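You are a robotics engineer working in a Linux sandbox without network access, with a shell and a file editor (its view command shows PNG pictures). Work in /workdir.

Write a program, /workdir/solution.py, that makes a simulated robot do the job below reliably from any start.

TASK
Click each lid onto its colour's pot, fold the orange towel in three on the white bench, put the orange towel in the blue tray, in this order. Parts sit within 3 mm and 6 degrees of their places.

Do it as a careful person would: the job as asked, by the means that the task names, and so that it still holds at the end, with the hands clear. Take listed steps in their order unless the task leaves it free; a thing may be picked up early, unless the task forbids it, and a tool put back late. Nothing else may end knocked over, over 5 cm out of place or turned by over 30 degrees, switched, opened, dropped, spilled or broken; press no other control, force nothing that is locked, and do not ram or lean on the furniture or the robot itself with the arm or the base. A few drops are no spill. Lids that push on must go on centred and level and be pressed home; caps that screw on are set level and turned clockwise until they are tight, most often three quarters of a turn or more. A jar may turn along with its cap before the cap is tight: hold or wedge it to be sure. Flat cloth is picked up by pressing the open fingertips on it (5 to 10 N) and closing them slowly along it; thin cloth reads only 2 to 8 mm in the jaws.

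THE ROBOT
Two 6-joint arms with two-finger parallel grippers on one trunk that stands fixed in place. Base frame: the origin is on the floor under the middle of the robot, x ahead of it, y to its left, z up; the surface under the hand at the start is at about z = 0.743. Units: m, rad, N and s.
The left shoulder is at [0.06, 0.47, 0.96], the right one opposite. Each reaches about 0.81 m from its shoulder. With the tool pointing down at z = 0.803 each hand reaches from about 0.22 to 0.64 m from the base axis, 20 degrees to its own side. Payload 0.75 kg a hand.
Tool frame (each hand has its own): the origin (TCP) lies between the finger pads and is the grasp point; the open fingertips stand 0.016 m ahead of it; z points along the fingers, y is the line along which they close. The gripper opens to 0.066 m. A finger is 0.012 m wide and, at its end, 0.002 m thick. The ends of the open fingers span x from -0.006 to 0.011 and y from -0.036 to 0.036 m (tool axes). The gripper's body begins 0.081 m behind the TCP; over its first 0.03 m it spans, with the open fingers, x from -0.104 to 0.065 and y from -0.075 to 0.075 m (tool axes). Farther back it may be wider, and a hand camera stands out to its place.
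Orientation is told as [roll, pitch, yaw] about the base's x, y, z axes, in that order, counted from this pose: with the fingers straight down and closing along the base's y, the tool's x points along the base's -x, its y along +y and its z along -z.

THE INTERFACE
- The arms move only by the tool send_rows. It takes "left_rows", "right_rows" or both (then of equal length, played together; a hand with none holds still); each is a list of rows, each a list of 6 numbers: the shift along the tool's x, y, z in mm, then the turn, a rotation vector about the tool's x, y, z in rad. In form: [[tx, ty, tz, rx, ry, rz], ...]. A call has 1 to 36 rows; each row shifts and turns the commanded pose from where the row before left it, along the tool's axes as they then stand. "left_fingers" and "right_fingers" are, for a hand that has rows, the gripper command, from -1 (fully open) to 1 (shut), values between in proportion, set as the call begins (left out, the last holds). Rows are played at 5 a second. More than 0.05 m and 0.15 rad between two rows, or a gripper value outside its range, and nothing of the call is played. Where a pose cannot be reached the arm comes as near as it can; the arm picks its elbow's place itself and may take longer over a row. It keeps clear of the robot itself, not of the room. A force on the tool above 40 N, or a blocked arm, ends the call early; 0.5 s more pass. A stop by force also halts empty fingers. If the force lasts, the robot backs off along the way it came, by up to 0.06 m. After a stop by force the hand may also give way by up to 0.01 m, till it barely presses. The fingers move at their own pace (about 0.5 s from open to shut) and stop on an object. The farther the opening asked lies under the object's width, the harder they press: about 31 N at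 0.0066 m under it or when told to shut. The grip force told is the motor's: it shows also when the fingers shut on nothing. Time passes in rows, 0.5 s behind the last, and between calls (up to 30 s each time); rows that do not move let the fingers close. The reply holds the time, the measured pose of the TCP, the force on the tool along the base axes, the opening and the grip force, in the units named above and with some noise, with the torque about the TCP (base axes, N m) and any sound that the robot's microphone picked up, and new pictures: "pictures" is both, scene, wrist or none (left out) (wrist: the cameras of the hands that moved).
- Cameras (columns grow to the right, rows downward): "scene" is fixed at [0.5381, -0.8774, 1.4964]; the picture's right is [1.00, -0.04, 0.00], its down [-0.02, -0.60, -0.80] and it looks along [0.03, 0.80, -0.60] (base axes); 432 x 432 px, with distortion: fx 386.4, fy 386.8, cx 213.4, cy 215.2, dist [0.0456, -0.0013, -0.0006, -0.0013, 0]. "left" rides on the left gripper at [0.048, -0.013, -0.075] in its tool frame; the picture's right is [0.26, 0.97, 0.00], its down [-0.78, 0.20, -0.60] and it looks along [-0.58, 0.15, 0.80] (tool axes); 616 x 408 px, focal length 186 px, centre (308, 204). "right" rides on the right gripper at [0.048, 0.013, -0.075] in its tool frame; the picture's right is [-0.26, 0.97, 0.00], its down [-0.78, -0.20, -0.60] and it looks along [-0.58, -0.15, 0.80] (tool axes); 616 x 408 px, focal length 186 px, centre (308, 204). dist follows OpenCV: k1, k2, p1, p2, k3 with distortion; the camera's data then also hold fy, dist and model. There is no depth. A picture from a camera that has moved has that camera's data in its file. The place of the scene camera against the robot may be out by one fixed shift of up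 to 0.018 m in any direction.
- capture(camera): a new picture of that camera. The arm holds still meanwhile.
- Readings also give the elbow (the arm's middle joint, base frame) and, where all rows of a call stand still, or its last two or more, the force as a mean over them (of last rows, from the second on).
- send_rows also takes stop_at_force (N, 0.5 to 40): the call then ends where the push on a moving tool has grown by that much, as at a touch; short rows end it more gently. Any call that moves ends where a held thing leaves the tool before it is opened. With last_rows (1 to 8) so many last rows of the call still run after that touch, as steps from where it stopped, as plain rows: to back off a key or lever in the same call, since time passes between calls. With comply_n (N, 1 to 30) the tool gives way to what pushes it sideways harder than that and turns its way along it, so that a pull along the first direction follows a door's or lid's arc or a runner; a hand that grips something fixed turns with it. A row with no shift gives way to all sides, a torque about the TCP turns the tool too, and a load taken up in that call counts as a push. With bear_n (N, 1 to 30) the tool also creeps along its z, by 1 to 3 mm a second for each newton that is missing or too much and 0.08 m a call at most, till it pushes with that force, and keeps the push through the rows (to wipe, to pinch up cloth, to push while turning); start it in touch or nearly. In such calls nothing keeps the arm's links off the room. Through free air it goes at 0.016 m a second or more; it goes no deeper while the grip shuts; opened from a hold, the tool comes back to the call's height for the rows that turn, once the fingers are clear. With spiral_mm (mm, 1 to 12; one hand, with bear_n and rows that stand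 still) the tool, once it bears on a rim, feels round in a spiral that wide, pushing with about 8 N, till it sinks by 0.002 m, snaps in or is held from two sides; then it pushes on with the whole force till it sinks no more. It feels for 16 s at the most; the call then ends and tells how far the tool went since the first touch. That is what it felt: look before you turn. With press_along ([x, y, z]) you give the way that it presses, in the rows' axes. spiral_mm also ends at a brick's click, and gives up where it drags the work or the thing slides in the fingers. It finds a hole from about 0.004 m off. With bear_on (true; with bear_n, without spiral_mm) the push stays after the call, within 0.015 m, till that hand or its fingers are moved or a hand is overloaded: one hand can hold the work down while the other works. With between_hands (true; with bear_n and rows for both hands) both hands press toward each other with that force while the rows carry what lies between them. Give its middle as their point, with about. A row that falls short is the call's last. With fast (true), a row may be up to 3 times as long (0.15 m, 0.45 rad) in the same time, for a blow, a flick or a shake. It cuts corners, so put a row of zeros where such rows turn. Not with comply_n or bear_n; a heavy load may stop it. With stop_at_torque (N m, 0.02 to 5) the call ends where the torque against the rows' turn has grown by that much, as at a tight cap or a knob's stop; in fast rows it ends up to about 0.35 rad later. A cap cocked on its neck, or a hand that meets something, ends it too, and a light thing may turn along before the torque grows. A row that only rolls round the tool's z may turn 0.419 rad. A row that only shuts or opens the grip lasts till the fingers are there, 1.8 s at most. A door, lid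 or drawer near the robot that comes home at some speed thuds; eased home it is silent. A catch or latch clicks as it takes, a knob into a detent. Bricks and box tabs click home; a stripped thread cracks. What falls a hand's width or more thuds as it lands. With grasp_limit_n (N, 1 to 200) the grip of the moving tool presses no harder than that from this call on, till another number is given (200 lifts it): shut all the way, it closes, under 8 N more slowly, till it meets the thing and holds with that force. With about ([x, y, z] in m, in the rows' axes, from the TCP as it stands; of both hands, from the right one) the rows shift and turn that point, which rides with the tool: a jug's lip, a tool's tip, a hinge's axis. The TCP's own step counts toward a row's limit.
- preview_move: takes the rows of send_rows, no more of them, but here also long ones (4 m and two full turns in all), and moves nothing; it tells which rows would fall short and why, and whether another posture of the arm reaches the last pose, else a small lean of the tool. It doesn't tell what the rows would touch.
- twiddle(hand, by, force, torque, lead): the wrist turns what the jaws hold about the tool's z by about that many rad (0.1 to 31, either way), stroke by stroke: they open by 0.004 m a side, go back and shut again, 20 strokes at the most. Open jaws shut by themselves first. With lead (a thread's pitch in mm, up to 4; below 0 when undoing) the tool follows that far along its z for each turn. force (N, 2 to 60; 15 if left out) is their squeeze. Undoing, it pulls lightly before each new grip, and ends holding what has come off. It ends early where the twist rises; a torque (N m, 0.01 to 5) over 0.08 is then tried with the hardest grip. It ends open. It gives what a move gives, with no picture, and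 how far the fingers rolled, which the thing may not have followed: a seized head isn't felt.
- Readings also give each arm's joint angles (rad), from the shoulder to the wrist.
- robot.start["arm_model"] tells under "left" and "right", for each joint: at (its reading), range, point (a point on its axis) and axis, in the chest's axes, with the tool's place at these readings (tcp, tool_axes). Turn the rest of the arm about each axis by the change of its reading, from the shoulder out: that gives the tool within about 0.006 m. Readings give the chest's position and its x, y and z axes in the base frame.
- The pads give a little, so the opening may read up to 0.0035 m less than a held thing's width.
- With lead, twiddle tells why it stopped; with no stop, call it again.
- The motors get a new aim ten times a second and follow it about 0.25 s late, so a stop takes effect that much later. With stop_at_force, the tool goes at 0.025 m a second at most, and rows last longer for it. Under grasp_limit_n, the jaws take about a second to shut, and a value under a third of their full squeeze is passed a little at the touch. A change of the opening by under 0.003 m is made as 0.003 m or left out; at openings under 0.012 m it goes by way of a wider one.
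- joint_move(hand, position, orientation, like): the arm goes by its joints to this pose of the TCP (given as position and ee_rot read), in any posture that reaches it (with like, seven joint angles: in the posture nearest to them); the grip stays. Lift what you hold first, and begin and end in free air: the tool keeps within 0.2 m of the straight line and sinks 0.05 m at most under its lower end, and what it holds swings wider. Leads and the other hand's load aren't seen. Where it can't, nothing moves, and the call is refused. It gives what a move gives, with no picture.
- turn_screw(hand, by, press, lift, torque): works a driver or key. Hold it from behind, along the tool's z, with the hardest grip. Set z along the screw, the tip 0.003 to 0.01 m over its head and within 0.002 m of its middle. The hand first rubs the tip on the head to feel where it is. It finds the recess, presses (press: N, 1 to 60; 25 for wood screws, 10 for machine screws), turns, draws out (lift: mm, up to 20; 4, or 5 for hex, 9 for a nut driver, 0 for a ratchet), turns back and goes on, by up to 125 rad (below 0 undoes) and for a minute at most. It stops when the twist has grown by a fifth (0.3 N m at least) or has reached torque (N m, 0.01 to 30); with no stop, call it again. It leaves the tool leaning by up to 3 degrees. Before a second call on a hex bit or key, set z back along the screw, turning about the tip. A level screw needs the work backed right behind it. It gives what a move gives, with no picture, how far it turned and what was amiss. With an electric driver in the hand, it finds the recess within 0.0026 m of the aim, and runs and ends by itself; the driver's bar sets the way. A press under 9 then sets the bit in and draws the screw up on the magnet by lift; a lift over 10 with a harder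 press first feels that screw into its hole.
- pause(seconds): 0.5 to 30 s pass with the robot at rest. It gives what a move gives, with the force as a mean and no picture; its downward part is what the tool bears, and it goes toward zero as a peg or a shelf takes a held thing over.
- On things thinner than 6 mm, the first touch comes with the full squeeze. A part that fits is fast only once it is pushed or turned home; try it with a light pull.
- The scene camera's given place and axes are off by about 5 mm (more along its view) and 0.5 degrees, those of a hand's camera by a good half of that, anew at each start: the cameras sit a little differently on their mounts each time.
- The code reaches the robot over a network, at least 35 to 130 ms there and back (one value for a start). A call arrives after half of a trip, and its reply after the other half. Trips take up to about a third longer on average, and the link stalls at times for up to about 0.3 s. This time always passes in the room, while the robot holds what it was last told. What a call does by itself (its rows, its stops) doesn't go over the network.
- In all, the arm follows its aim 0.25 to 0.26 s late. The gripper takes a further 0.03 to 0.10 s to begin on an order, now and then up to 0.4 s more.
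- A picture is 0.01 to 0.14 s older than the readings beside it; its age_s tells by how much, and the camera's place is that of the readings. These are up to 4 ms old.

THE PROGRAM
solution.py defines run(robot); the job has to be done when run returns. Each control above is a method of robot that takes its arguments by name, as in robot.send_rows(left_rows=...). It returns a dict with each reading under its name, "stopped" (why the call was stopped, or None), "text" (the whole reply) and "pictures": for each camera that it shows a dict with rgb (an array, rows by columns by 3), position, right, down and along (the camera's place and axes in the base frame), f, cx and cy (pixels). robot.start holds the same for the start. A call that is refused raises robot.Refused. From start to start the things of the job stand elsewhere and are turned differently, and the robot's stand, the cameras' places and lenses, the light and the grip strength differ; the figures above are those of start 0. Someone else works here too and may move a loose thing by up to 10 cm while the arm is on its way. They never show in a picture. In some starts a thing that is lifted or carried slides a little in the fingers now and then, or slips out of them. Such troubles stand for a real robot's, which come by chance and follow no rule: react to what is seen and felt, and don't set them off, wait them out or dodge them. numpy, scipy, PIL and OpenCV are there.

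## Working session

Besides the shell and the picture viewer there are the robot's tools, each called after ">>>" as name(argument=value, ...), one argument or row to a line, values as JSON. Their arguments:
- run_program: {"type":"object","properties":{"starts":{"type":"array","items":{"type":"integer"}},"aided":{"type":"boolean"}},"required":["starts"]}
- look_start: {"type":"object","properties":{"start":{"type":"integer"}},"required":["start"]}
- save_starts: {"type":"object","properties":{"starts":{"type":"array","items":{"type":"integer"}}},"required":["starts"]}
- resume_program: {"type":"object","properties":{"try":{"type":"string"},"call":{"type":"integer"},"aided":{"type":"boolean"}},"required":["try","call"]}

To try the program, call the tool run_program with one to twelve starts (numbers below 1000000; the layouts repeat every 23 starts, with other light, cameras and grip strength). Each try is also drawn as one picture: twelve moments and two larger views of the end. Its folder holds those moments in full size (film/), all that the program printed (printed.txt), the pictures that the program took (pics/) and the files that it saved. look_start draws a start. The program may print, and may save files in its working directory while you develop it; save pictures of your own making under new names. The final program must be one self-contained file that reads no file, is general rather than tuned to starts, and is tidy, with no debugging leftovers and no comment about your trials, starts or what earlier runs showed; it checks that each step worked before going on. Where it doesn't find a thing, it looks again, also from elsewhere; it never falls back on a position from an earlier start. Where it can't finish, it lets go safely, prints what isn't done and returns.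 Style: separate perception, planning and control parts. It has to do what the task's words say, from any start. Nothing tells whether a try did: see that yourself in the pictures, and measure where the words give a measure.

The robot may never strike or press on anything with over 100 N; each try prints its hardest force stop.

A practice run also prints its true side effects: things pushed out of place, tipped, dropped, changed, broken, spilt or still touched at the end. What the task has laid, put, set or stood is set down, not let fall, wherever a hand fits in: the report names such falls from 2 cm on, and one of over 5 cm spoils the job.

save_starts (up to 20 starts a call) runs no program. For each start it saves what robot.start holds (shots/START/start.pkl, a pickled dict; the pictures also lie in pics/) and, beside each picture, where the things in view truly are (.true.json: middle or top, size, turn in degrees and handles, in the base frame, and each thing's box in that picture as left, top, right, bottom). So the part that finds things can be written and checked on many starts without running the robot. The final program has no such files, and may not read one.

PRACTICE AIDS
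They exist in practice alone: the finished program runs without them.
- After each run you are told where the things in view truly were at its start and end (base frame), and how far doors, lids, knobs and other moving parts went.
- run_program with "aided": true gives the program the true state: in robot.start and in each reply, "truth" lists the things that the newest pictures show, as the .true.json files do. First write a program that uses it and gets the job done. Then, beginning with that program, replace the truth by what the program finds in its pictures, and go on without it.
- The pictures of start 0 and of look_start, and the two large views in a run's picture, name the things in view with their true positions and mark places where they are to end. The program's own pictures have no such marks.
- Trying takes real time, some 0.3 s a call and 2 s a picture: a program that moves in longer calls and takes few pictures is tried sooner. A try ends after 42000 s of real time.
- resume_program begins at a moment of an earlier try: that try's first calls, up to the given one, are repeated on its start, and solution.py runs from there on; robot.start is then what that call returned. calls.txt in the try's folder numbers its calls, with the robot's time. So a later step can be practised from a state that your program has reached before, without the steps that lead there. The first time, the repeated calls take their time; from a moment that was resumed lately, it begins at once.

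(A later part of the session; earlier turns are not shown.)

View /workdir/view/a.jpg

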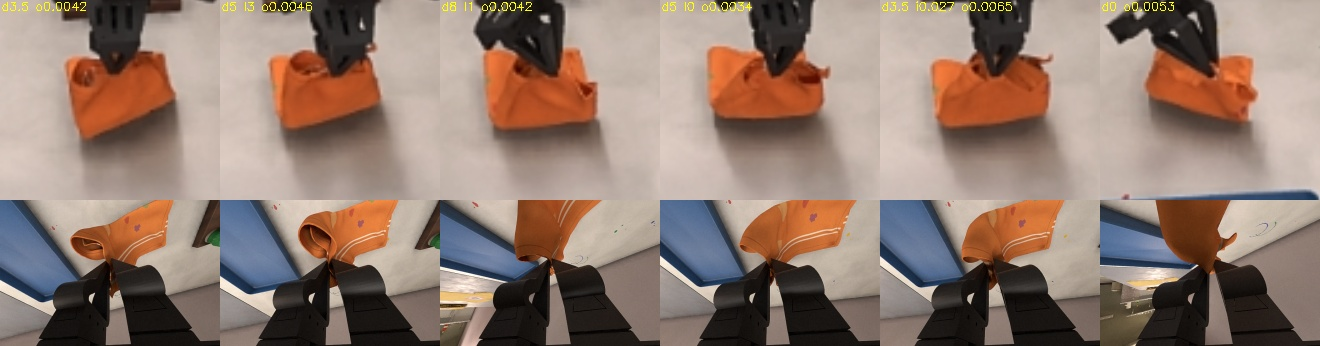

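```bash
cd /workdir; ls -la src src_v1 runs | head -120
```

```text
runs:
total 700
drwxr-xr-x 175 agent agent 4096 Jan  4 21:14 .
drwxr-xr-x  12 agent agent 4096 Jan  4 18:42 ..
drwxr-xr-x   2 agent agent 4096 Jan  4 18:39 004_start0
drwxr-xr-x   2 agent agent 4096 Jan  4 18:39 005_start0
drwxr-xr-x   2 agent agent 4096 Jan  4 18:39 005_start1
drwxr-xr-x   2 agent agent 4096 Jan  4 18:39 005_start10
drwxr-xr-x   2 agent agent 4096 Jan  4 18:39 005_start2
drwxr-xr-x   2 agent agent 4096 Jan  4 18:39 006_start6
drwxr-xr-x   2 agent agent 4096 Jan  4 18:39 007_start10
drwxr-xr-x   2 agent agent 4096 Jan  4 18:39 007_start19
drwxr-xr-x   2 agent agent 4096 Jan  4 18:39 007_start3
drwxr-xr-x   2 agent agent 4096 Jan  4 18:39 008_start0
drwxr-xr-x   2 agent agent 4096 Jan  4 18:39 008_start2
drwxr-xr-x   2 agent agent 4096 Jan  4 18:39 009_start0
drwxr-xr-x   2 agent agent 4096 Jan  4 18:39 009_start2
drwxr-xr-x   2 agent agent 4096 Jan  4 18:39 010_start0
drwxr-xr-x   2 agent agent 4096 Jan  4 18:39 011_start0
drwxr-xr-x   2 agent agent 4096 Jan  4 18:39 011_start15
drwxr-xr-x   2 agent agent 4096 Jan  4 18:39 011_start4
drwxr-xr-x   2 agent agent 4096 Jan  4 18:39 012_start1
drwxr-xr-x   2 agent agent 4096 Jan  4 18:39 012_start14
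drwxr-xr-x   2 agent agent 4096 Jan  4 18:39 012_start3
drwxr-xr-x   2 agent agent 4096 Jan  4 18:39 012_start4
drwxr-xr-x   2 agent agent 4096 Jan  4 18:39 013_start1
drwxr-xr-x   2 agent agent 4096 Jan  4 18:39 013_start10
drwxr-xr-x   2 agent agent 4096 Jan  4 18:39 013_start11
drwxr-xr-x   2 agent agent 4096 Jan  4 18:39 013_start15
drwxr-xr-x   2 agent agent 4096 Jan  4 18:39 013_start16
drwxr-xr-x   2 agent agent 4096 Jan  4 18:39 013_start2
drwxr-xr-x   2 agent agent 4096 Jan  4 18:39 013_start3
drwxr-xr-x   2 agent agent 4096 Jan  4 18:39 013_start4
drwxr-xr-x   2 agent agent 4096 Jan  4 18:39 013_start5
drwxr-xr-x   2 agent agent 4096 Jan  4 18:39 013_start6
drwxr-xr-x   2 agent agent 4096 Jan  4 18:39 013_start8
drwxr-xr-x   2 agent agent 4096 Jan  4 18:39 013_start9
drwxr-xr-x   2 agent agent 4096 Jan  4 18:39 014_start10
drwxr-xr-x   2 agent agent 4096 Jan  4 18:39 014_start12
drwxr-xr-x   2 agent agent 4096 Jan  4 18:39 014_start15
drwxr-xr-x   2 agent agent 4096 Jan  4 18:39 014_start22
drwxr-xr-x   2 agent agent 4096 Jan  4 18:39 014_start4
drwxr-xr-x   2 agent agent 4096 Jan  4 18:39 014_start5
drwxr-xr-x   2 agent agent 4096 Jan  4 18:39 014_start7
drwxr-xr-x   2 agent agent 4096 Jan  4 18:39 014_start8
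drwxr-xr-x   2 agent agent 4096 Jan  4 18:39 015_start15
drwxr-xr-x   2 agent agent 4096 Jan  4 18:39 015_start2
drwxr-xr-x   2 agent agent 4096 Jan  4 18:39 015_start5
drwxr-xr-x   2 agent agent 4096 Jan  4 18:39 016_start10
drwxr-xr-x   2 agent agent 4096 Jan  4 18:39 016_start12
drwxr-xr-x   2 agent agent 4096 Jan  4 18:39 016_start15
drwxr-xr-x   2 agent agent 4096 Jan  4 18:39 016_start19
drwxr-xr-x   2 agent agent 4096 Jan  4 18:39 016_start22
drwxr-xr-x   2 agent agent 4096 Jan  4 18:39 016_start4
drwxr-xr-x   2 agent agent 4096 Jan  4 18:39 016_start5
drwxr-xr-x   2 agent agent 4096 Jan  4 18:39 016_start7
drwxr-xr-x   2 agent agent 4096 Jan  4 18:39 017_start23
drwxr-xr-x   2 agent agent 4096 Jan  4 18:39 017_start27
drwxr-xr-x   2 agent agent 4096 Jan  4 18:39 017_start30
drwxr-xr-x   2 agent agent 4096 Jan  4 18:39 017_start33
drwxr-xr-x   2 agent agent 4096 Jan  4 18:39 017_start36
drwxr-xr-x   2 agent agent 4096 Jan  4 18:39 017_start37
drwxr-xr-x   2 agent agent 4096 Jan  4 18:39 017_start41
drwxr-xr-x   2 agent agent 4096 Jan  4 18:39 017_start44
drwxr-xr-x   2 agent agent 4096 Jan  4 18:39 018_start0
drwxr-xr-x   2 agent agent 4096 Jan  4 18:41 018_start10
drwxr-xr-x   2 agent agent 4096 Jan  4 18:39 018_start12
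drwxr-xr-x   2 agent agent 4096 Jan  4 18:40 018_start14
drwxr-xr-x   2 agent agent 4096 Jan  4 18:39 018_start18
drwxr-xr-x   2 agent agent 4096 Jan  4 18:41 018_start19
drwxr-xr-x   2 agent agent 4096 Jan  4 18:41 018_start2
drwxr-xr-x   2 agent agent 4096 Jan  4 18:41 018_start21
drwxr-xr-x   2 agent agent 4096 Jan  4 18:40 018_start4
drwxr-xr-x   2 agent agent 4096 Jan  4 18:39 018_start5
drwxr-xr-x   2 agent agent 4096 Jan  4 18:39 018_start7
drwxr-xr-x   2 agent agent 4096 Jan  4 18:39 018_start9
drwxr-xr-x   2 agent agent 4096 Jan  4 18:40 019_start0
drwxr-xr-x   2 agent agent 4096 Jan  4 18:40 019_start1
drwxr-xr-x   2 agent agent 4096 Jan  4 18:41 019_start10
drwxr-xr-x   2 agent agent 4096 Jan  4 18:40 019_start12
drwxr-xr-x   2 agent agent 4096 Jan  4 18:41 019_start15
drwxr-xr-x   2 agent agent 4096 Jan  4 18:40 019_start18
drwxr-xr-x   2 agent agent 4096 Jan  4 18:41 019_start20
drwxr-xr-x   2 agent agent 4096 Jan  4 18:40 019_start21
drwxr-xr-x   2 agent agent 4096 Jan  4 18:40 019_start22
drwxr-xr-x   2 agent agent 4096 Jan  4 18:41 019_start3
drwxr-xr-x   2 agent agent 4096 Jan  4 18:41 019_start4
drwxr-xr-x   2 agent agent 4096 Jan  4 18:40 019_start9
drwxr-xr-x   2 agent agent 4096 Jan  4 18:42 020_start15
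drwxr-xr-x   2 agent agent 4096 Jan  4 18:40 020_start21
drwxr-xr-x   2 agent agent 4096 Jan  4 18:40 020_start25
drwxr-xr-x   2 agent agent 4096 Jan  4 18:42 020_start28
drwxr-xr-x   2 agent agent 4096 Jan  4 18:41 020_start32
drwxr-xr-x   2 agent agent 4096 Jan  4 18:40 020_start35
drwxr-xr-x   2 agent agent 4096 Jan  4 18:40 020_start45
drwxr-xr-x   2 agent agent 4096 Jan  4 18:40 020_start46
drwxr-xr-x   2 agent agent 4096 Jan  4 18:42 020_start53
drwxr-xr-x   2 agent agent 4096 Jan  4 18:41 020_start59
drwxr-xr-x   2 agent agent 4096 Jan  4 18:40 020_start64
drwxr-xr-x   2 agent agent 4096 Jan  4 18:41 020_start68
drwxr-xr-x   2 agent agent 4096 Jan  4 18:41 027_start101
drwxr-xr-x   2 agent agent 4096 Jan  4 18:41 027_start104
drwxr-xr-x   2 agent agent 4096 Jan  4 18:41 027_start110
drwxr-xr-x   2 agent agent 4096 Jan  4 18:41 027_start114
drwxr-xr-x   2 agent agent 4096 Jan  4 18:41 027_start121
drwxr-xr-x   2 agent agent 4096 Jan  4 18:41 027_start123
drwxr-xr-x   2 agent agent 4096 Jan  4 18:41 027_start137
drwxr-xr-x   2 agent agent 4096 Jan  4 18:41 027_start161
drwxr-xr-x   2 agent agent 4096 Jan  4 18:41 027_start179
drwxr-xr-x   2 agent agent 4096 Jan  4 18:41 027_start215
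drwxr-xr-x   2 agent agent 4096 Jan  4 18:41 027_start35
drwxr-xr-x   2 agent agent 4096 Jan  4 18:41 027_start46
drwxr-xr-x   2 agent agent 4096 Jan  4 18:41 028_start102
drwxr-xr-x   2 agent agent 4096 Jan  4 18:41 028_start103
drwxr-xr-x   2 agent agent 4096 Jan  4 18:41 028_start105
drwxr-xr-x   2 agent agent 4096 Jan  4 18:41 028_start106
drwxr-xr-x   2 agent agent 4096 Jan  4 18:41 028_start107
drwxr-xr-x   2 agent agent 4096 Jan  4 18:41 028_start108
drwxr-xr-x   2 agent agent 4096 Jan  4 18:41 028_start109
drwxr-xr-x   2 agent agent 4096 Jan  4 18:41 028_start111
```

```bash
cd /workdir; cat src/00_head.py src/10_kinematics.py src/20_camera.py
```

```text
import collections
import copy
import itertools
from dataclasses import dataclass
from typing import Callable

import cv2
import numpy as np
from scipy import ndimage
from scipy.linalg import block_diag
from scipy.spatial.transform import Rotation

NOMINAL_BENCH_Z, BENCH_HALF = 0.743, np.array([0.35, 0.6])

HUES = {"red": (-3, 17), "orange": (31, 17), "yellow": (58, 19), "green": (132, 28), "blue": (224, 22),
        "purple": (292, 28), "glaring orange": (39, 19)}
LID_COLOURS = ("red", "yellow", "green", "blue", "purple")

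LID_RADIUS, LID_HEIGHT = 0.0243, 0.016
POT_RIM_RADIUS, POT_RIM_WIDTH, POT_HEIGHT = 0.02025, 0.002, 0.054
POT_SPOTS = 0.055 * np.array([[0, 0, 0], [1, 1, 0], [-1, 1, 0], [-1, -1, 0], [1, -1, 0]])
SEATED_LID_TOP = 0.057
BLOCK_HALF, BLOCK_THICKNESS = np.array([0.085, 0.085]), 0.0175
TRAY_HALF, TRAY_HEIGHT, TRAY_FLOOR, TRAY_FOOT_INSET = np.array([0.184, 0.104]), 0.035, 0.004, 0.004
TOWEL_LENGTH, TOWEL_WIDTH, TOWEL_DIAGONAL, CREASE = 0.38, 0.29, 0.478, 0.008
STRIPE_INSET, STRIPE_WHITE = 0.034, 0.009

FULL_OPENING, PINCH_WIDTH, SEVERAL_LAYERS = 0.066, 0.054, 0.0031
PINCH_INSET, TIP_INSET, CORNER_INSET = 0.006, 0.014, 0.02


# ======================================================================================
# Geometry and arm kinematics
# ======================================================================================

UP = np.array([0.0, 0.0, 1.0])
FINGERS_DOWN = np.diag([-1.0, 1.0, -1.0])


def unit(v):
    v = np.asarray(v, float)
    return v / np.maximum(np.linalg.norm(v, axis=-1, keepdims=True), 1e-12)


def turn(vector):
    return cv2.Rodrigues(np.asarray(vector, float).reshape(3))[0]


def turn_vector(matrix):
    return Rotation.from_matrix(matrix).as_rotvec()


def turn_y(angle):
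    c, s = np.cos(angle), np.sin(angle)
    return np.array([[c, 0, s], [0, 1, 0], [-s, 0, c]])


def turn_z(angle):
    c, s = np.cos(angle), np.sin(angle)
    return np.array([[c, -s, 0], [s, c, 0], [0, 0, 1]])


def turn_between(a, b):
    """The smallest rotation that takes direction a to direction b."""
    a, b = unit(a), unit(b)
    axis = np.cross(a, b)
    return turn(unit(axis) * np.arctan2(np.linalg.norm(axis), a @ b))


def wrap(angle, period=2 * np.pi):
    return (angle + period / 2) % period - period / 2


def heading(v):
    return float(np.arctan2(v[1], v[0]))


def direction(angle):
    return np.array([np.cos(angle), np.sin(angle)])


def across(v):
    return np.stack([-v[..., 1], v[..., 0]], -1)


def at_height(point, z):
    return np.array([point[0], point[1], z], float)


def distance(a, b):
    return float(np.linalg.norm(np.asarray(a) - np.asarray(b)))


@dataclass
class Pose:
    position: np.ndarray
    axes: np.ndarray

    def __iter__(self):
        return iter((self.position, self.axes))

    def place(self, points):
        return self.position + np.asarray(points) @ self.axes.T

    def local(self, points):
        return (np.asarray(points) - self.position) @ self.axes

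    def carry(self, inner):
        return Pose(self.place(inner.position), self.axes @ inner.axes)

    def relative(self, other):
        return Pose(self.local(other.position), self.axes.T @ other.axes)

    def shifted(self, shift):
        return Pose(self.position + shift, self.axes)

    def raised(self, height):
        return self.shifted(UP * height)

    def toward(self, other, share):
        return Pose(self.position + share * (other.position - self.position),
                    self.axes @ turn(share * turn_vector(self.axes.T @ other.axes)))


ORIGIN = Pose(np.zeros(3), np.eye(3))


def span(a, b):
    """The length of the move between two poses; a turn counts as the shift that takes as long."""
    return max(distance(a.position, b.position), 0.333 * np.linalg.norm(turn_vector(a.axes.T @ b.axes)), 1e-6)


class Kinematics:
    """A six-joint arm with a spherical wrist; the left arm mirrors the right one."""

    UPPER_ARM, ELBOW_OFFSET, FOREARM, HAND = 0.3, 0.05955, 0.3, 0.1998
    KINK = np.arctan2(ELBOW_OFFSET, UPPER_ARM)

    def __init__(self, side, model, chest):
        self.side = side
        self.shoulder = np.round(np.array(chest) + model["point"][1], 3)
        self.limits = np.delete(np.array(model["range"]), 2, axis=0)

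    def frames(self, q):
        """Joint axes, points on them, and the tool's position and axes."""
        s = -self.side
        upper = turn_z(s * q[0]) @ turn_y(q[1])
        elbow = self.shoulder + upper @ [self.ELBOW_OFFSET, 0, self.UPPER_ARM]
        fore = upper @ turn_y(q[2]) @ turn_z(s * q[3])
        wrist = elbow + fore[:, 2] * self.FOREARM
        tool = fore @ turn_y(q[4]) @ turn_z(s * q[5])
        axes = np.array([s * UP, upper[:, 1], upper[:, 1], s * fore[:, 2], fore[:, 1], s * tool[:, 2]])
        points = np.array([self.shoulder, self.shoulder, elbow, wrist, wrist, wrist])
        return axes, points, wrist + tool[:, 2] * self.HAND, tool

    def forward(self, q):
        return self.frames(q)[2:]

    def jacobian(self, q):
        axes, points, tcp, _ = self.frames(q)
        return np.vstack([np.cross(axes, tcp - points).T, axes.T])

    def stretch(self, position, axes):
        return distance(position - axes[:, 2] * self.HAND, self.shoulder)

    def inverse(self, position, axes):
        """Joint angles with the elbow up and the wrist bent down."""
        s = -self.side
        w = position - axes[:, 2] * self.HAND - self.shoulder
        a, b = np.hypot(self.UPPER_ARM, self.ELBOW_OFFSET), self.FOREARM
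        bend = np.arccos(np.clip((w @ w - a * a - b * b) / (2 * a * b), -1, 1))
        lift = np.arctan2(np.hypot(w[0], w[1]), w[2]) - np.arctan2(b * np.sin(bend), a + b * np.cos(bend))
        hand = (turn_z(heading(w)) @ turn_y(lift + bend)).T @ axes
        return np.array([s * heading(w), lift - self.KINK, bend + self.KINK, s * heading(hand[:, 2]),
                         np.arccos(np.clip(hand[2, 2], -1, 1)), s * np.arctan2(hand[2, 1], -hand[2, 0])])

    def true_pose(self, reading, errors):
        """Where the tool is when it is read at a pose; `errors` are an angle for each joint and one shift."""
        return Pose(*self.forward(self.inverse(*reading.shifted(errors[6:])) + errors[:6]))

    def reading_at(self, q, errors):
        return Pose(*self.forward(q - errors[:6])).shifted(-errors[6:])

    def within_reach(self, q):
        """The nearest joint angles that keep off the joints' ends and leave the elbow bent."""
        low = np.maximum(self.limits[:, 0] + 0.02, [-np.inf, -np.inf, self.KINK + 0.12, -np.inf, -np.inf, -np.inf])
        return np.clip(q, low, self.limits[:, 1] - 0.02)

    def effort(self, tool):
        """Zero at an easy pose; it grows toward a joint's end, a straight elbow or a straight wrist."""
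        q = self.inverse(*tool)
        beyond = self.stretch(*tool) - np.hypot(self.UPPER_ARM, self.ELBOW_OFFSET) - self.FOREARM
        bend = q[2] - self.KINK - 10 * max(beyond, 0)
        margin = min(np.min(q - self.limits[:, 0]), np.min(self.limits[:, 1] - q), bend - 0.2, q[4] - 0.15)
        return 20 * max(0.1 - margin, 0) + 2 * max(0.6 - bend, 0) + max(0.45 - q[4], 0)


# ======================================================================================
# Perception: pictures and colours
# ======================================================================================

class Picture:
    """One picture with its camera model and white-balanced colours."""

    def __init__(self, data, usual_white=None):
        self.rgb = np.asarray(data["rgb"], np.float32)
        self.position = np.array(data["position"], float)
        self.axes = Rotation.from_matrix(np.column_stack([data["right"], data["down"], data["along"]])).as_matrix()
        self.focal = np.array([data["f"], data.get("fy", data["f"])], float)
        self.centre = np.array([data["cx"], data["cy"]], float) - 0.5
        self.dist = np.array(data.get("dist", np.zeros(5)), float)
        self.white = self.bench_colour() if usual_white is None else usual_white * self.exposure(usual_white)
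        self.colour = np.minimum(self.rgb / self.white, 255 / self.white.max()).astype(np.float32)
        self.hidden = np.zeros(self.rgb.shape[:2], np.float32)
        self.camera, self.mounting = None, None

    def bench_colour(self):
        """The colour that the white bench has in this picture: that of its palest parts."""
        values = self.rgb[::3, ::3].reshape(-1, 3)
        palest, unclipped = (part[part.min(1) >= 0.75 * np.percentile(part.min(1), 97)]
                             for part in (values, values[values.max(1) < 250]))
        return np.median(unit(unclipped), axis=0) * np.median(np.linalg.norm(palest, axis=1))

    def exposure(self, usual_white):
        """How much brighter than usual the white things are in this picture."""
        colour = np.minimum(self.rgb[::3, ::3] / usual_white, 255 / usual_white.max())
        floor = colour.min(-1)
        greys = floor[(floor > 0.8 * colour.max(-1)) & (floor > 0.65 * np.percentile(floor, 98))]
        return float(np.clip(np.percentile(greys, 70), 0.45, 1.6)) if len(greys) > 100 else 1.0

    def project(self, points):
        local = (np.asarray(points) - self.position) @ self.axes
        xy = local[..., :2] / np.maximum(local[..., 2:], 1e-3)
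        if self.dist.any():
            k1, k2, p1, p2, k3 = self.dist
            x, y = np.clip(xy[..., 0], -1.5, 1.5), np.clip(xy[..., 1], -1.5, 1.5)
            r2 = x * x + y * y
            gain = 1 + r2 * (k1 + r2 * (k2 + r2 * k3))
            xy = np.stack([x * gain + 2 * p1 * x * y + p2 * (r2 + 2 * x * x),
                           y * gain + 2 * p2 * x * y + p1 * (r2 + 2 * y * y)], -1)
        return xy * self.focal + self.centre

    def rays(self, pixels):
        xy = (np.asarray(pixels, float) - self.centre) / self.focal
        if self.dist.any():
            xy = cv2.undistortPoints(xy.reshape(-1, 1, 2), np.eye(3), self.dist).reshape(xy.shape)
        return unit(np.concatenate([xy, np.ones_like(xy[..., :1])], -1) @ self.axes.T)

    def on_plane(self, pixels, point, normal=UP):
        rays = self.rays(pixels)
        reach = (np.asarray(point) - self.position) @ normal / np.minimum(rays @ normal, -1e-3)
        return self.position + rays * reach[..., None]

    def shows(self, pixels, border=1):
        size = np.array(self.rgb.shape[1::-1])
        return np.all((pixels >= border) & (pixels <= size - 1 - border), axis=-1)

    def sees(self, points):
        pixels = self.project(points)
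        return self.shows(pixels, 5) & (sample(self.hidden, pixels) < 0.01)

    def hiding(self, mask):
        """The same picture with more of it counted as hidden."""
        other = copy.copy(self)
        other.hidden = np.maximum(self.hidden, mask)
        return other


def sample(image, pixels):
    """Interpolated image values at an array of (column, row) places; zero outside."""
    pixels = np.asarray(pixels, np.float32)
    flat = np.clip(pixels.reshape(-1, 2), -1e4, 1e4)
    grid = np.concatenate([flat, np.zeros((1024 - len(flat) % 1024, 2), np.float32)]).reshape(-1, 1024, 2)
    values = cv2.remap(image, grid, None, cv2.INTER_LINEAR, borderMode=cv2.BORDER_CONSTANT)
    return values.reshape((-1,) + image.shape[2:])[:len(flat)].reshape(pixels.shape[:-1] + image.shape[2:])


def hsv(colour):
    """Hue in degrees, saturation and value of an array of colours."""
    flat = np.ascontiguousarray(colour, np.float32).reshape(-1, 1, 3)
    return np.moveaxis(cv2.cvtColor(flat, cv2.COLOR_RGB2HSV).reshape(colour.shape), -1, 0)


def has_hue(colour, name, least_saturation=0.3, least_value=0.2):
    hue, saturation, value = hsv(colour)
    middle, width = HUES[name]
    return (np.abs(wrap(hue - middle, 360)) < width) & (saturation > least_saturation) & (value > least_value)


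def is_orange(image):
    """Where a picture or a top view shows the towel's colour; glare turns it toward yellow."""
    glaring = image.colour.max(-1) > 245 / image.white.max()
    return has_hue(image.colour, "orange", 0.4, 0.33) | glaring & has_hue(image.colour, "glaring orange", 0.28)


def purity(colour, name):
    """How purely each pixel shows a hue, whatever its brightness; zero on anything grey."""
    pure = cv2.cvtColor(np.float32([[[HUES[name][0] % 360, 1, 1]]]), cv2.COLOR_HSV2RGB)[0, 0]
    return np.maximum(colour @ unit(pure - pure.mean()).astype(np.float32) / (colour.max(-1) + 0.1), 0)


def disc(radius):
    return cv2.getStructuringElement(cv2.MORPH_ELLIPSE, (2 * int(round(radius)) + 1,) * 2)


def morph(mask, operation, radius):
    return cv2.morphologyEx(mask.astype(np.uint8), operation, disc(radius)) > 0


def regions(mask, least_area=1):
    """The connected parts of a mask, largest first."""
    count, labels, stats, _ = cv2.connectedComponentsWithStats(mask.astype(np.uint8))
    order = sorted(range(1, count), key=lambda k: -stats[k, cv2.CC_STAT_AREA])
    return [labels == k for k in order if stats[k, cv2.CC_STAT_AREA] >= least_area]


class TopView:
    """A picture redrawn from straight above for things at one height; columns run along x, rows along y."""

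    def __init__(self, picture, z, low=(0.15, -0.7), high=(1.0, 1.05), cell=0.002):
        self.low, self.cell, self.z = np.array(low, float), cell, z
        x, y = np.meshgrid(*[a + cell * np.arange(round((b - a) / cell)) for a, b in zip(low, high)])
        self.grid = np.stack([x, y], -1)
        pixels = picture.project(np.stack([x, y, np.full_like(x, z)], -1))
        self.colour, self.white = sample(picture.colour, pixels), picture.white
        self.seen = sample(1 - picture.hidden, pixels) > 0.99

    def place(self, cells):
        return self.low + np.asarray(cells, float) * self.cell

    def cells(self, places):
        return (np.asarray(places, float)[..., :2] - self.low) / self.cell

    def at(self, image, places):
        return sample(np.asarray(image, np.float32), self.cells(places))
```

```bash
cd /workdir; cat src/30_fitting.py src/40_things.py
```

```text
# ======================================================================================
# Perception: fitting known outlines to a picture
# ======================================================================================

LOOSE = [0.04, 0.04, 0.03, 0.08, 0.08, 0.08]
LEVEL = [0.04, 0.04, 0.004, 0.007, 0.007, 0.1]
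PERCHED = [0.01, 0.01, 0.004, 0.15, 0.15, 0.001]
IN_HAND = [0.004, 0.004, 0.004, 0.05, 0.05, 0.001]


@dataclass
class Contour:
    """Points on an outline in the thing's own frame, and the detector that finds them in a picture."""
    points: np.ndarray
    tangents: np.ndarray
    outward: np.ndarray
    detect: Callable

    def part(self, chosen):
        return Contour(self.points[chosen], self.tangents[chosen], self.outward[chosen], self.detect)


@dataclass
class Fit(Pose):
    """A fitted pose, its covariance, and for each contour how many of its points were confirmed."""
    covariance: np.ndarray = None
    support: np.ndarray = None


def peak_of(response, steps):
    """For each row, the place and height of its highest inner peak."""
    inner = response[:, 1:-1]
    peaks = np.where((inner >= response[:, :-2]) & (inner >= response[:, 2:]), inner, 0)
    rows, k = np.arange(len(response)), peaks.argmax(1)
    before, top, after = response[rows, k], response[rows, k + 1], response[rows, k + 2]
    between = np.clip(0.5 * (after - before) / np.maximum(2 * top - before - after, 1e-9), -0.5, 0.5)
    return steps[k + 1] + between * (steps[1] - steps[0]), peaks[rows, k]


def step_detector(picture, channel, least, hidden=None):
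    """Finds where a channel falls off most steeply outward, and there the place where the two colours mix evenly."""
    smooth = cv2.GaussianBlur(np.asarray(channel, np.float32), (0, 0), 0.8)
    clear = 1 - (picture.hidden if hidden is None else np.maximum(picture.hidden, hidden))

    def detect(pixels, normals, reach, _):
        steps = np.arange(-reach, reach + 0.01, 0.5)
        line = pixels[:, None] + normals[:, None] * steps[:, None]
        fall = sample(smooth, line - 1.5 * normals[:, None]) - sample(smooth, line + 1.5 * normals[:, None])
        offsets, strength = peak_of(fall, steps)
        edges = pixels + normals * offsets[:, None]
        profile = sample(picture.colour, edges[:, None] + normals[:, None] * np.linspace(-2.25, 2.25, 10)[:, None])
        profile = profile - profile[:, -1:]
        inside = np.sum(profile * profile[:, :1], -1) / (np.sum(profile[:, :1] ** 2, -1) + 1e-6)
        offsets = offsets + np.clip(0.5 * np.clip(inside, 0, 1).sum(1) - 2.5, -1, 1)
        return offsets, (strength > least) & (sample(clear, edges) > 0.99)
    return detect


def ridge_detector(channel, hidden, width, least):
    """Finds the middle of a bright line of the given width in metres."""
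    smooth = cv2.GaussianBlur(np.asarray(channel, np.float32), (0, 0), 0.7)

    def detect(pixels, normals, reach, pixels_per_metre):
        steps = np.arange(-reach, reach + 0.01, 0.5)
        line = pixels[:, None] + normals[:, None] * steps[:, None]
        side = (normals * np.maximum(width * pixels_per_metre, 2.0)[:, None])[:, None]
        middle = (sample(smooth, line - side / 4) + sample(smooth, line) + sample(smooth, line + side / 4)) / 3
        rise = middle - np.maximum(sample(smooth, line - side), sample(smooth, line + side))
        offsets, strength = peak_of(middle * (ndimage.maximum_filter1d(rise, 3) > least), steps)
        return offsets, (strength > 0) & (sample(1 - hidden, pixels + normals * offsets[:, None]) > 0.99)
    return detect


def match_contour(picture, contour, pose, reach):
    """Edge pixels found near a contour, their normals, and which of them count."""
    points = pose.place(contour.points)
    pixels = picture.project(points)
    tangents = picture.project(points + 1e-4 * contour.tangents @ pose.axes.T) - pixels
    normals = unit(tangents[:, ::-1] * [1, -1])
    scale = np.sum((picture.project(points + 1e-4 * contour.outward @ pose.axes.T) - pixels) * normals, 1) / 1e-4
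    normals *= np.sign(scale)[:, None]
    offsets, found = contour.detect(pixels, normals, reach, np.abs(scale))
    edges = pixels + normals * offsets[:, None]
    return edges, normals, found & picture.shows(edges, 5)


def search_reaches(picture, guess, doubt):
    """Search ranges in pixels that narrow from the guess's uncertainty in metres to the edge's own blur."""
    return np.geomspace(np.clip(doubt * picture.focal[0] / distance(guess.position, picture.position), 5, 45), 2.5, 7)


def fit_outline(picture, shape, guess, spread, reaches, least_support):
    """Moves a rigid shape from a guessed pose onto the edges in a picture; None if too few edges agree.

    `shape` gives the contours as seen from a viewpoint in the thing's frame, `spread` is the guess's
    uncertainty (three shifts, three turns) and `reaches` are the search ranges of the rounds in pixels.
    """
    pose = Fit(guess.position.copy(), guess.axes.copy())
    prior = np.diag(1 / np.square(spread))
    for reach in reaches:
        contours = [contour for contour in shape(pose.local(picture.position)) if len(contour.points)]
        edges, normals, found = map(np.concatenate, zip(*[match_contour(picture, c, pose, reach) for c in contours]))
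        model = np.concatenate([c.points for c in contours])
        scale = max(reach / 5, 0.6)
        for _ in range(4):
            points = pose.place(model)
            pixels = picture.project(points)
            miss = np.sum((pixels - edges) * normals, 1)
            slope = np.stack([np.sum((picture.project(points + 1e-5 * e) - pixels) * normals, 1) / 1e-5
                              for e in np.eye(3)], 1)
            jacobian = np.hstack([slope, np.cross(points - pose.position, slope)])
            weighted = jacobian.T * (found / (1 + (miss / scale) ** 2) / (2 * scale) ** 2)
            strayed = np.r_[pose.position - guess.position, turn_vector(pose.axes @ guess.axes.T)]
            pose.covariance = np.linalg.inv(weighted @ jacobian + prior)
            change = -pose.covariance @ (weighted @ miss + prior @ strayed)
            pose.position, pose.axes = pose.position + change[:3], turn(change[3:]) @ pose.axes
    confirmed = np.split(found & (np.abs(miss) < 1.5), np.cumsum([len(c.points) for c in contours])[:-1])
    pose.support = np.array([part.sum() for part in confirmed])
    return pose if pose.support.sum() >= max(least_support, 0.5 * picture.sees(points).sum()) else None


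def circle(radius, count=48):
    """Points and outward directions round a level circle."""
    angles = np.linspace(0, 2 * np.pi, count, endpoint=False)
    outward = np.stack([np.cos(angles), np.sin(angles), np.zeros(count)], 1)
    return outward * radius, outward


def ring(centre, radius, detect):
    points, outward = circle(radius)
    return Contour(centre + points, np.cross(UP, outward), outward, detect)


def rectangle(half, count=24, corner=0.02):
    """Points and outward directions along the sides of a level rectangle, without its corners."""
    points, outward = [], []
    for normal in ([1, 0, 0], [0, 1, 0], [-1, 0, 0], [0, -1, 0]):
        along = np.cross(UP, normal) * (at_height(half, 0) - corner)
        points.append(at_height(half, 0) * normal + np.linspace(-1, 1, count)[:, None] * along)
        outward.append(np.tile(np.array(normal, float), (count, 1)))
    return np.concatenate(points), np.concatenate(outward)


def prism_contour(base, height, viewpoint, detect, foot_inset=0.0):
    """The silhouette of an upright prism: its foot where a wall faces the viewer, else its top."""
    points, outward = base
    faces_away = np.sum((viewpoint - points - UP * height) * (outward * height - UP * foot_inset), 1) < 0
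    return Contour(points + np.where(faces_away[:, None], UP * height, -foot_inset * outward), np.cross(UP, outward),
                   outward, detect)


# ======================================================================================
# Perception: the fingers, the tray, the pot block and the lids
# ======================================================================================

FINGER_EDGES = (((-0.002, 0.0331, 0.012), (-0.0186, 0.0368, -0.045), (-1, -1, 0)),
                ((0.0015, 0.0328, 0.016), (0.0075, 0.0328, 0.016), (0, -1, 1)),
                ((0.0095, 0.0355, 0.013), (0.0172, 0.0469, -0.02), (1, 0, 0)))
FINGER_BODY = np.array([(-0.001, 0, 0.016), (0.009, 0, 0.016), (0.009, 0.002, 0.016), (0.023, 0.022, -0.044),
                        (0.023, 0.003, -0.044), (-0.024, 0.004, -0.064), (0.024, 0.003, -0.066),
                        (0.025, 0.05, -0.066), (-0.024, 0.05, -0.066)])


def mounted_picture(picture, tool, opening):
    """A hand's picture given in the tool frame, with the camera's true place found from the open fingers."""
    picture.position, picture.axes = tool.relative(picture)
    detect = step_detector(picture, -np.minimum(picture.colour.max(-1), 0.7), 0.08)
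    contours = [Contour(np.linspace(a, b, 14) * side, np.tile(unit(np.subtract(b, a)) * side, (14, 1)),
                        np.tile(unit(outward) * side, (14, 1)), detect)
                for a, b, outward in FINGER_EDGES for side in ([1, 1, 1], [1, -1, 1])]
    fit = fit_outline(picture, lambda _: contours, ORIGIN, [0.004] * 6, (30, 20, 10, 5, 3), 58)
    if fit:
        picture.position, picture.axes = fit.relative(picture)
    return picture.hiding(finger_mask(picture, ORIGIN, opening))


def finger_mask(picture, tool, opening):
    """The pixels that the hand's own fingers cover."""
    mask = np.zeros(picture.rgb.shape[:2], np.uint8)
    for side in ([1, 1, 1], [1, -1, 1]):
        pixels = picture.project(tool.place((FINGER_BODY + [0, opening / 2, 0]) * side))
        cv2.fillConvexPoly(mask, cv2.convexHull(np.clip(pixels, -2e4, 2e4).round().astype(np.int32)), 1)
    return morph(mask, cv2.MORPH_DILATE, 3).astype(np.float32)


def lid_mask(picture, lid, margin):
    mask = np.zeros(picture.rgb.shape[:2], np.uint8)
    points = np.concatenate([circle(LID_RADIUS + margin)[0] + UP * z for z in (-margin / 2, LID_HEIGHT + margin)])
    cv2.fillConvexPoly(mask, cv2.convexHull(picture.project(lid.place(points)).round().astype(np.int32)), 1)
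    return mask.astype(np.float32)


def spot_bench(picture):
    """A rough pose of the bench: the rectangle of its size that is paler than what lies beyond each of its edges."""
    view = TopView(picture, NOMINAL_BENCH_Z, low=(-0.7, -1.3), high=(1.9, 1.3), cell=0.01)
    paleness = np.where(view.seen, np.clip(view.colour.min(-1), 0.4, 1.2), np.nan).astype(np.float32)
    halves = np.round(BENCH_HALF / view.cell).astype(int)
    best = (0.0, None)
    for yaw in np.arange(-75.0, 76):
        straighten = cv2.getRotationMatrix2D((len(paleness) / 2,) * 2, yaw, 1)
        straight = cv2.warpAffine(paleness, straighten, paleness.shape, borderValue=np.nan)
        score = 0.0
        for (axis, half, length), side in itertools.product(zip((1, 0), halves, 2 * halves[::-1]), (-1, 1)):
            fall = np.nan_to_num(np.roll(straight, 2 * side, axis) - np.roll(straight, -2 * side, axis))
            fall = np.clip(fall, -0.1, 0.1) + 0.2 * fall
            score = score + np.roll(ndimage.uniform_filter1d(fall, length, 1 - axis), -side * half, axis)
        if score.max() > best[0]:
            row, column = np.unravel_index(score.argmax(), score.shape)
            centre = view.place(cv2.invertAffineTransform(straighten) @ [column, row, 1])
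            best = (score.max(), Pose(at_height(centre, NOMINAL_BENCH_Z), turn_z(np.radians(yaw))))
    return best[1]


def fit_bench(picture, guess, doubt):
    vivid = morph(np.ptp(picture.colour, axis=-1) > 0.33, cv2.MORPH_DILATE, 3)
    detect = step_detector(picture, np.clip(picture.colour.min(-1), 0.45, 0.9), 0.08, vivid)
    points, outward = rectangle(BENCH_HALF, 90)
    contours = [Contour(points, np.cross(UP, outward), outward, detect)]
    return fit_outline(picture, lambda _: contours, guess, LOOSE, search_reaches(picture, guess, doubt), 50)


def spot_tray(picture, bench_z):
    """A rough pose of the tray, if the picture shows nearly all of it; the towel may lie in it."""
    view = TopView(picture, bench_z + TRAY_HEIGHT / 2, cell=0.003)
    blue = morph(has_hue(view.colour, "blue", 0.35, 0.3), cv2.MORPH_OPEN, 2)
    with_towel = morph(blue | is_orange(view), cv2.MORPH_CLOSE, 3)
    for region in itertools.chain(*[regions(mask, 2 * TRAY_HALF.prod() / view.cell ** 2) for mask in (blue, with_towel)]):
        centre, sides, angle = cv2.minAreaRect(view.grid[region & blue].astype(np.float32))
        if np.allclose(sorted(sides), 2 * TRAY_HALF[::-1], atol=0.07):
            return Pose(at_height(centre, bench_z), turn_z(wrap(np.radians(angle + 90 * (sides[0] < sides[1])), np.pi)))
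    return None


def fit_tray(picture, guess, doubt):
    picture = picture.hiding(morph(is_orange(picture), cv2.MORPH_DILATE, 2))
    detect = step_detector(picture, np.clip(purity(picture.colour, "blue"), 0.1, 0.28), 0.08)
    base = rectangle(TRAY_HALF)
    return fit_outline(picture, lambda viewpoint: [prism_contour(base, TRAY_HEIGHT, viewpoint, detect, TRAY_FOOT_INSET)],
                       guess, LOOSE, search_reaches(picture, guess, doubt), 40)


def spot_block(picture, bench_z):
    """A rough pose of the block: the five colours in the pots' pattern, on dark wood."""
    view = TopView(picture, bench_z + POT_HEIGHT - 0.008, cell=0.004)
    layers = np.stack([cv2.blur((has_hue(view.colour, name, 0.42, 0.28) & view.seen).astype(np.float32), (7, 7))
                       for name in LID_COLOURS], -1)
    layers = np.maximum(np.sqrt(np.abs(layers)), 0.3 * ~view.seen[..., None])
    wood = cv2.blur(((view.colour.max(-1) < 0.6) & view.seen).astype(np.float32), (35, 35))
    best = (0.0, None)
    for yaw in np.radians(np.arange(0, 90, 5)):
        shifts = np.round(POT_SPOTS @ turn_z(yaw).T / view.cell).astype(int)
        at_spots = np.stack([np.roll(layers, -shift[1::-1], (0, 1)) for shift in shifts])
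        score = np.minimum(at_spots.max(0).mean(-1), at_spots.max(-1).mean(0)) * np.minimum(0.5 + 2 * wood, 1)
        if score.max() > best[0]:
            centre = view.grid[np.unravel_index(score.argmax(), score.shape)]
            best = (score.max(), Pose(at_height(centre, bench_z), turn_z(yaw)))
    return best[1] if best[0] > 0.47 else None


def fit_block(picture, guess, doubt, lids, spread=LOOSE):
    """The block by its outline and, for each pot, its white rim or the top of the lid named in `lids`."""
    value = picture.colour.min(-1)
    vivid = morph(np.ptp(picture.colour, axis=-1) > 0.3, cv2.MORPH_DILATE, 3)
    edge = step_detector(picture, -np.minimum(value, 0.7), 0.1, vivid)
    mouth = step_detector(picture, -np.minimum(value, 0.7), 0.1)
    rim = ridge_detector(value, picture.hidden, POT_RIM_WIDTH, 0.07)
    tops = {pot: step_detector(picture, purity(picture.colour, name), 0.1) for pot, name in lids.items()}

    def pot_contour(pot, viewpoint):
        spot = POT_SPOTS[pot]
        if pot in tops:
            top = ring(at_height(spot, SEATED_LID_TOP), LID_RADIUS - 0.0004, tops[pot])
            return top.part(np.sum((viewpoint - top.points) * top.outward, 1) < 0)
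        if distance(viewpoint, at_height(spot, POT_HEIGHT)) < 0.17:
            return ring(at_height(spot, POT_HEIGHT), POT_RIM_RADIUS - POT_RIM_WIDTH / 2, mouth)
        return ring(at_height(spot, POT_HEIGHT), POT_RIM_RADIUS, rim)

    def shape(viewpoint):
        outline = prism_contour(rectangle(BLOCK_HALF, 24, 0.006), BLOCK_THICKNESS, viewpoint, edge)
        rising = (viewpoint - outline.points) / (viewpoint - outline.points)[:, 2:]
        sight_lines = outline.points + np.linspace(0, POT_HEIGHT - BLOCK_THICKNESS, 5)[:, None, None] * rising
        past_pots = np.linalg.norm((sight_lines[:, :, None] - POT_SPOTS)[..., :2], axis=-1).min((0, 2)) > LID_RADIUS
        return [pot_contour(pot, viewpoint) for pot in range(len(POT_SPOTS))] + [outline.part(past_pots)]
    return fit_outline(picture, shape, guess, spread, search_reaches(picture, guess, doubt), 25)


def pot_colours(picture, block):
    """For each lid colour, how much of each pot's mouth shows that colour."""
    mouth = np.concatenate([circle(radius, 16)[0] for radius in (0.004, 0.009, 0.014)])
    pixels = picture.project(block.place(POT_SPOTS[:, None] + mouth + UP * (POT_HEIGHT - 0.003)))
    colour, seen = sample(picture.colour, pixels), sample(1 - picture.hidden, pixels)
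    return np.array([(has_hue(colour, name) * seen).mean(1) for name in LID_COLOURS])


def shows_rim(picture, block, pot):
    """Whether a pot's white rim can be seen, so that it has no lid on."""
    rings = [circle(radius, 24)[0] for radius in POT_RIM_RADIUS + np.linspace(-0.0015, 0.0015, 5)]
    centre = at_height(POT_SPOTS[pot], POT_HEIGHT)
    rim, inside = (sample(picture.colour, picture.project(block.place(centre + points))).min(-1)
                   for points in (np.array(rings), circle(0.015, 24)[0]))
    return np.mean(rim.max(0) > inside + 0.15) > 0.5


def assign_pots(picture, block):
    """Which pot has which colour, if at least four of them show theirs."""
    shares, names = pot_colours(picture, block), range(len(LID_COLOURS))
    pots = max(itertools.permutations(names), key=lambda order: shares[names, order].sum())
    return dict(zip(LID_COLOURS, pots)) if np.sum(shares[names, pots] > 0.3) >= 4 else None


def spot_lid(picture, name, bench, tray, block):
    """A rough place of a lid that lies loose on the bench."""
    view = TopView(picture, bench.position[2] + LID_HEIGHT * 0.6)
    masks = [morph(has_hue(view.colour, name, least, 0.3) & view.seen, cv2.MORPH_OPEN, 5) for least in (0.25, 0.14)]
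    full = np.pi * (LID_RADIUS / view.cell) ** 2
    best = (0.0, None)
    for region in itertools.chain(*[regions(mask, 0.45 * full) for mask in masks]):
        places = view.grid[region]
        centre = at_height(places.mean(0), bench.position[2])
        if len(places) > 2.4 * full or np.ptp(places, axis=0).max() > 0.095 or hides(picture, block, centre + UP * 0.01):
            continue
        if outside(bench, BENCH_HALF, centre) > -0.012 or outside(tray, TRAY_HALF, centre) < 0.02:
            continue
        around = view.at(view.colour, centre + circle(0.045)[0])
        on_white = np.mean((around.min(-1) > 0.45) & (hsv(around)[1] < 0.22))
        score = on_white * min(len(places) / full, 1) * purity(view.colour[region], name).mean()
        if on_white > 0.25 and score > best[0]:
            best = (score, centre)
    return best[1]


def hides(picture, block, point):
    """Whether the block with its pots stands between the camera and a point."""
    if block is None:
        return False
    solids = [at_height(BLOCK_HALF, 0) * np.sign(POT_SPOTS[1:])]
    solids += [np.concatenate([circle(LID_RADIUS, 12)[0] + at_height(spot, z) for z in (0.01, 0.065)])
               for spot in POT_SPOTS]
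    pixel = tuple(map(float, picture.project(point)))
    return any(cv2.pointPolygonTest(cv2.convexHull(picture.project(block.place(solid)).astype(np.float32)), pixel,
                                    False) >= 0 for solid in solids)


def clutter_under_fingers(picture, tool):
    """The share of the ground round the open fingertips that shows something other than the bench."""
    spots = np.concatenate([tool.place(FINGERTIP + [0, side * 0.041, 0]) + circle(0.009, 8)[0] for side in (1, -1)])
    _, saturation, value = hsv(sample(picture.colour, picture.project(spots)))
    return float(np.mean(picture.sees(spots) & ((saturation > 0.25) | (value < 0.35))))


def fit_lid(picture, name, guess, doubt, spread=LEVEL):
    """The pose of a lid, by the middle of its underside."""
    detect = step_detector(picture, purity(picture.colour, name), 0.08)
    base = circle(LID_RADIUS, 64)
    return fit_outline(picture, lambda viewpoint: [prism_contour(base, LID_HEIGHT, viewpoint, detect)],
                       guess, spread, search_reaches(picture, guess, doubt), 18)
```

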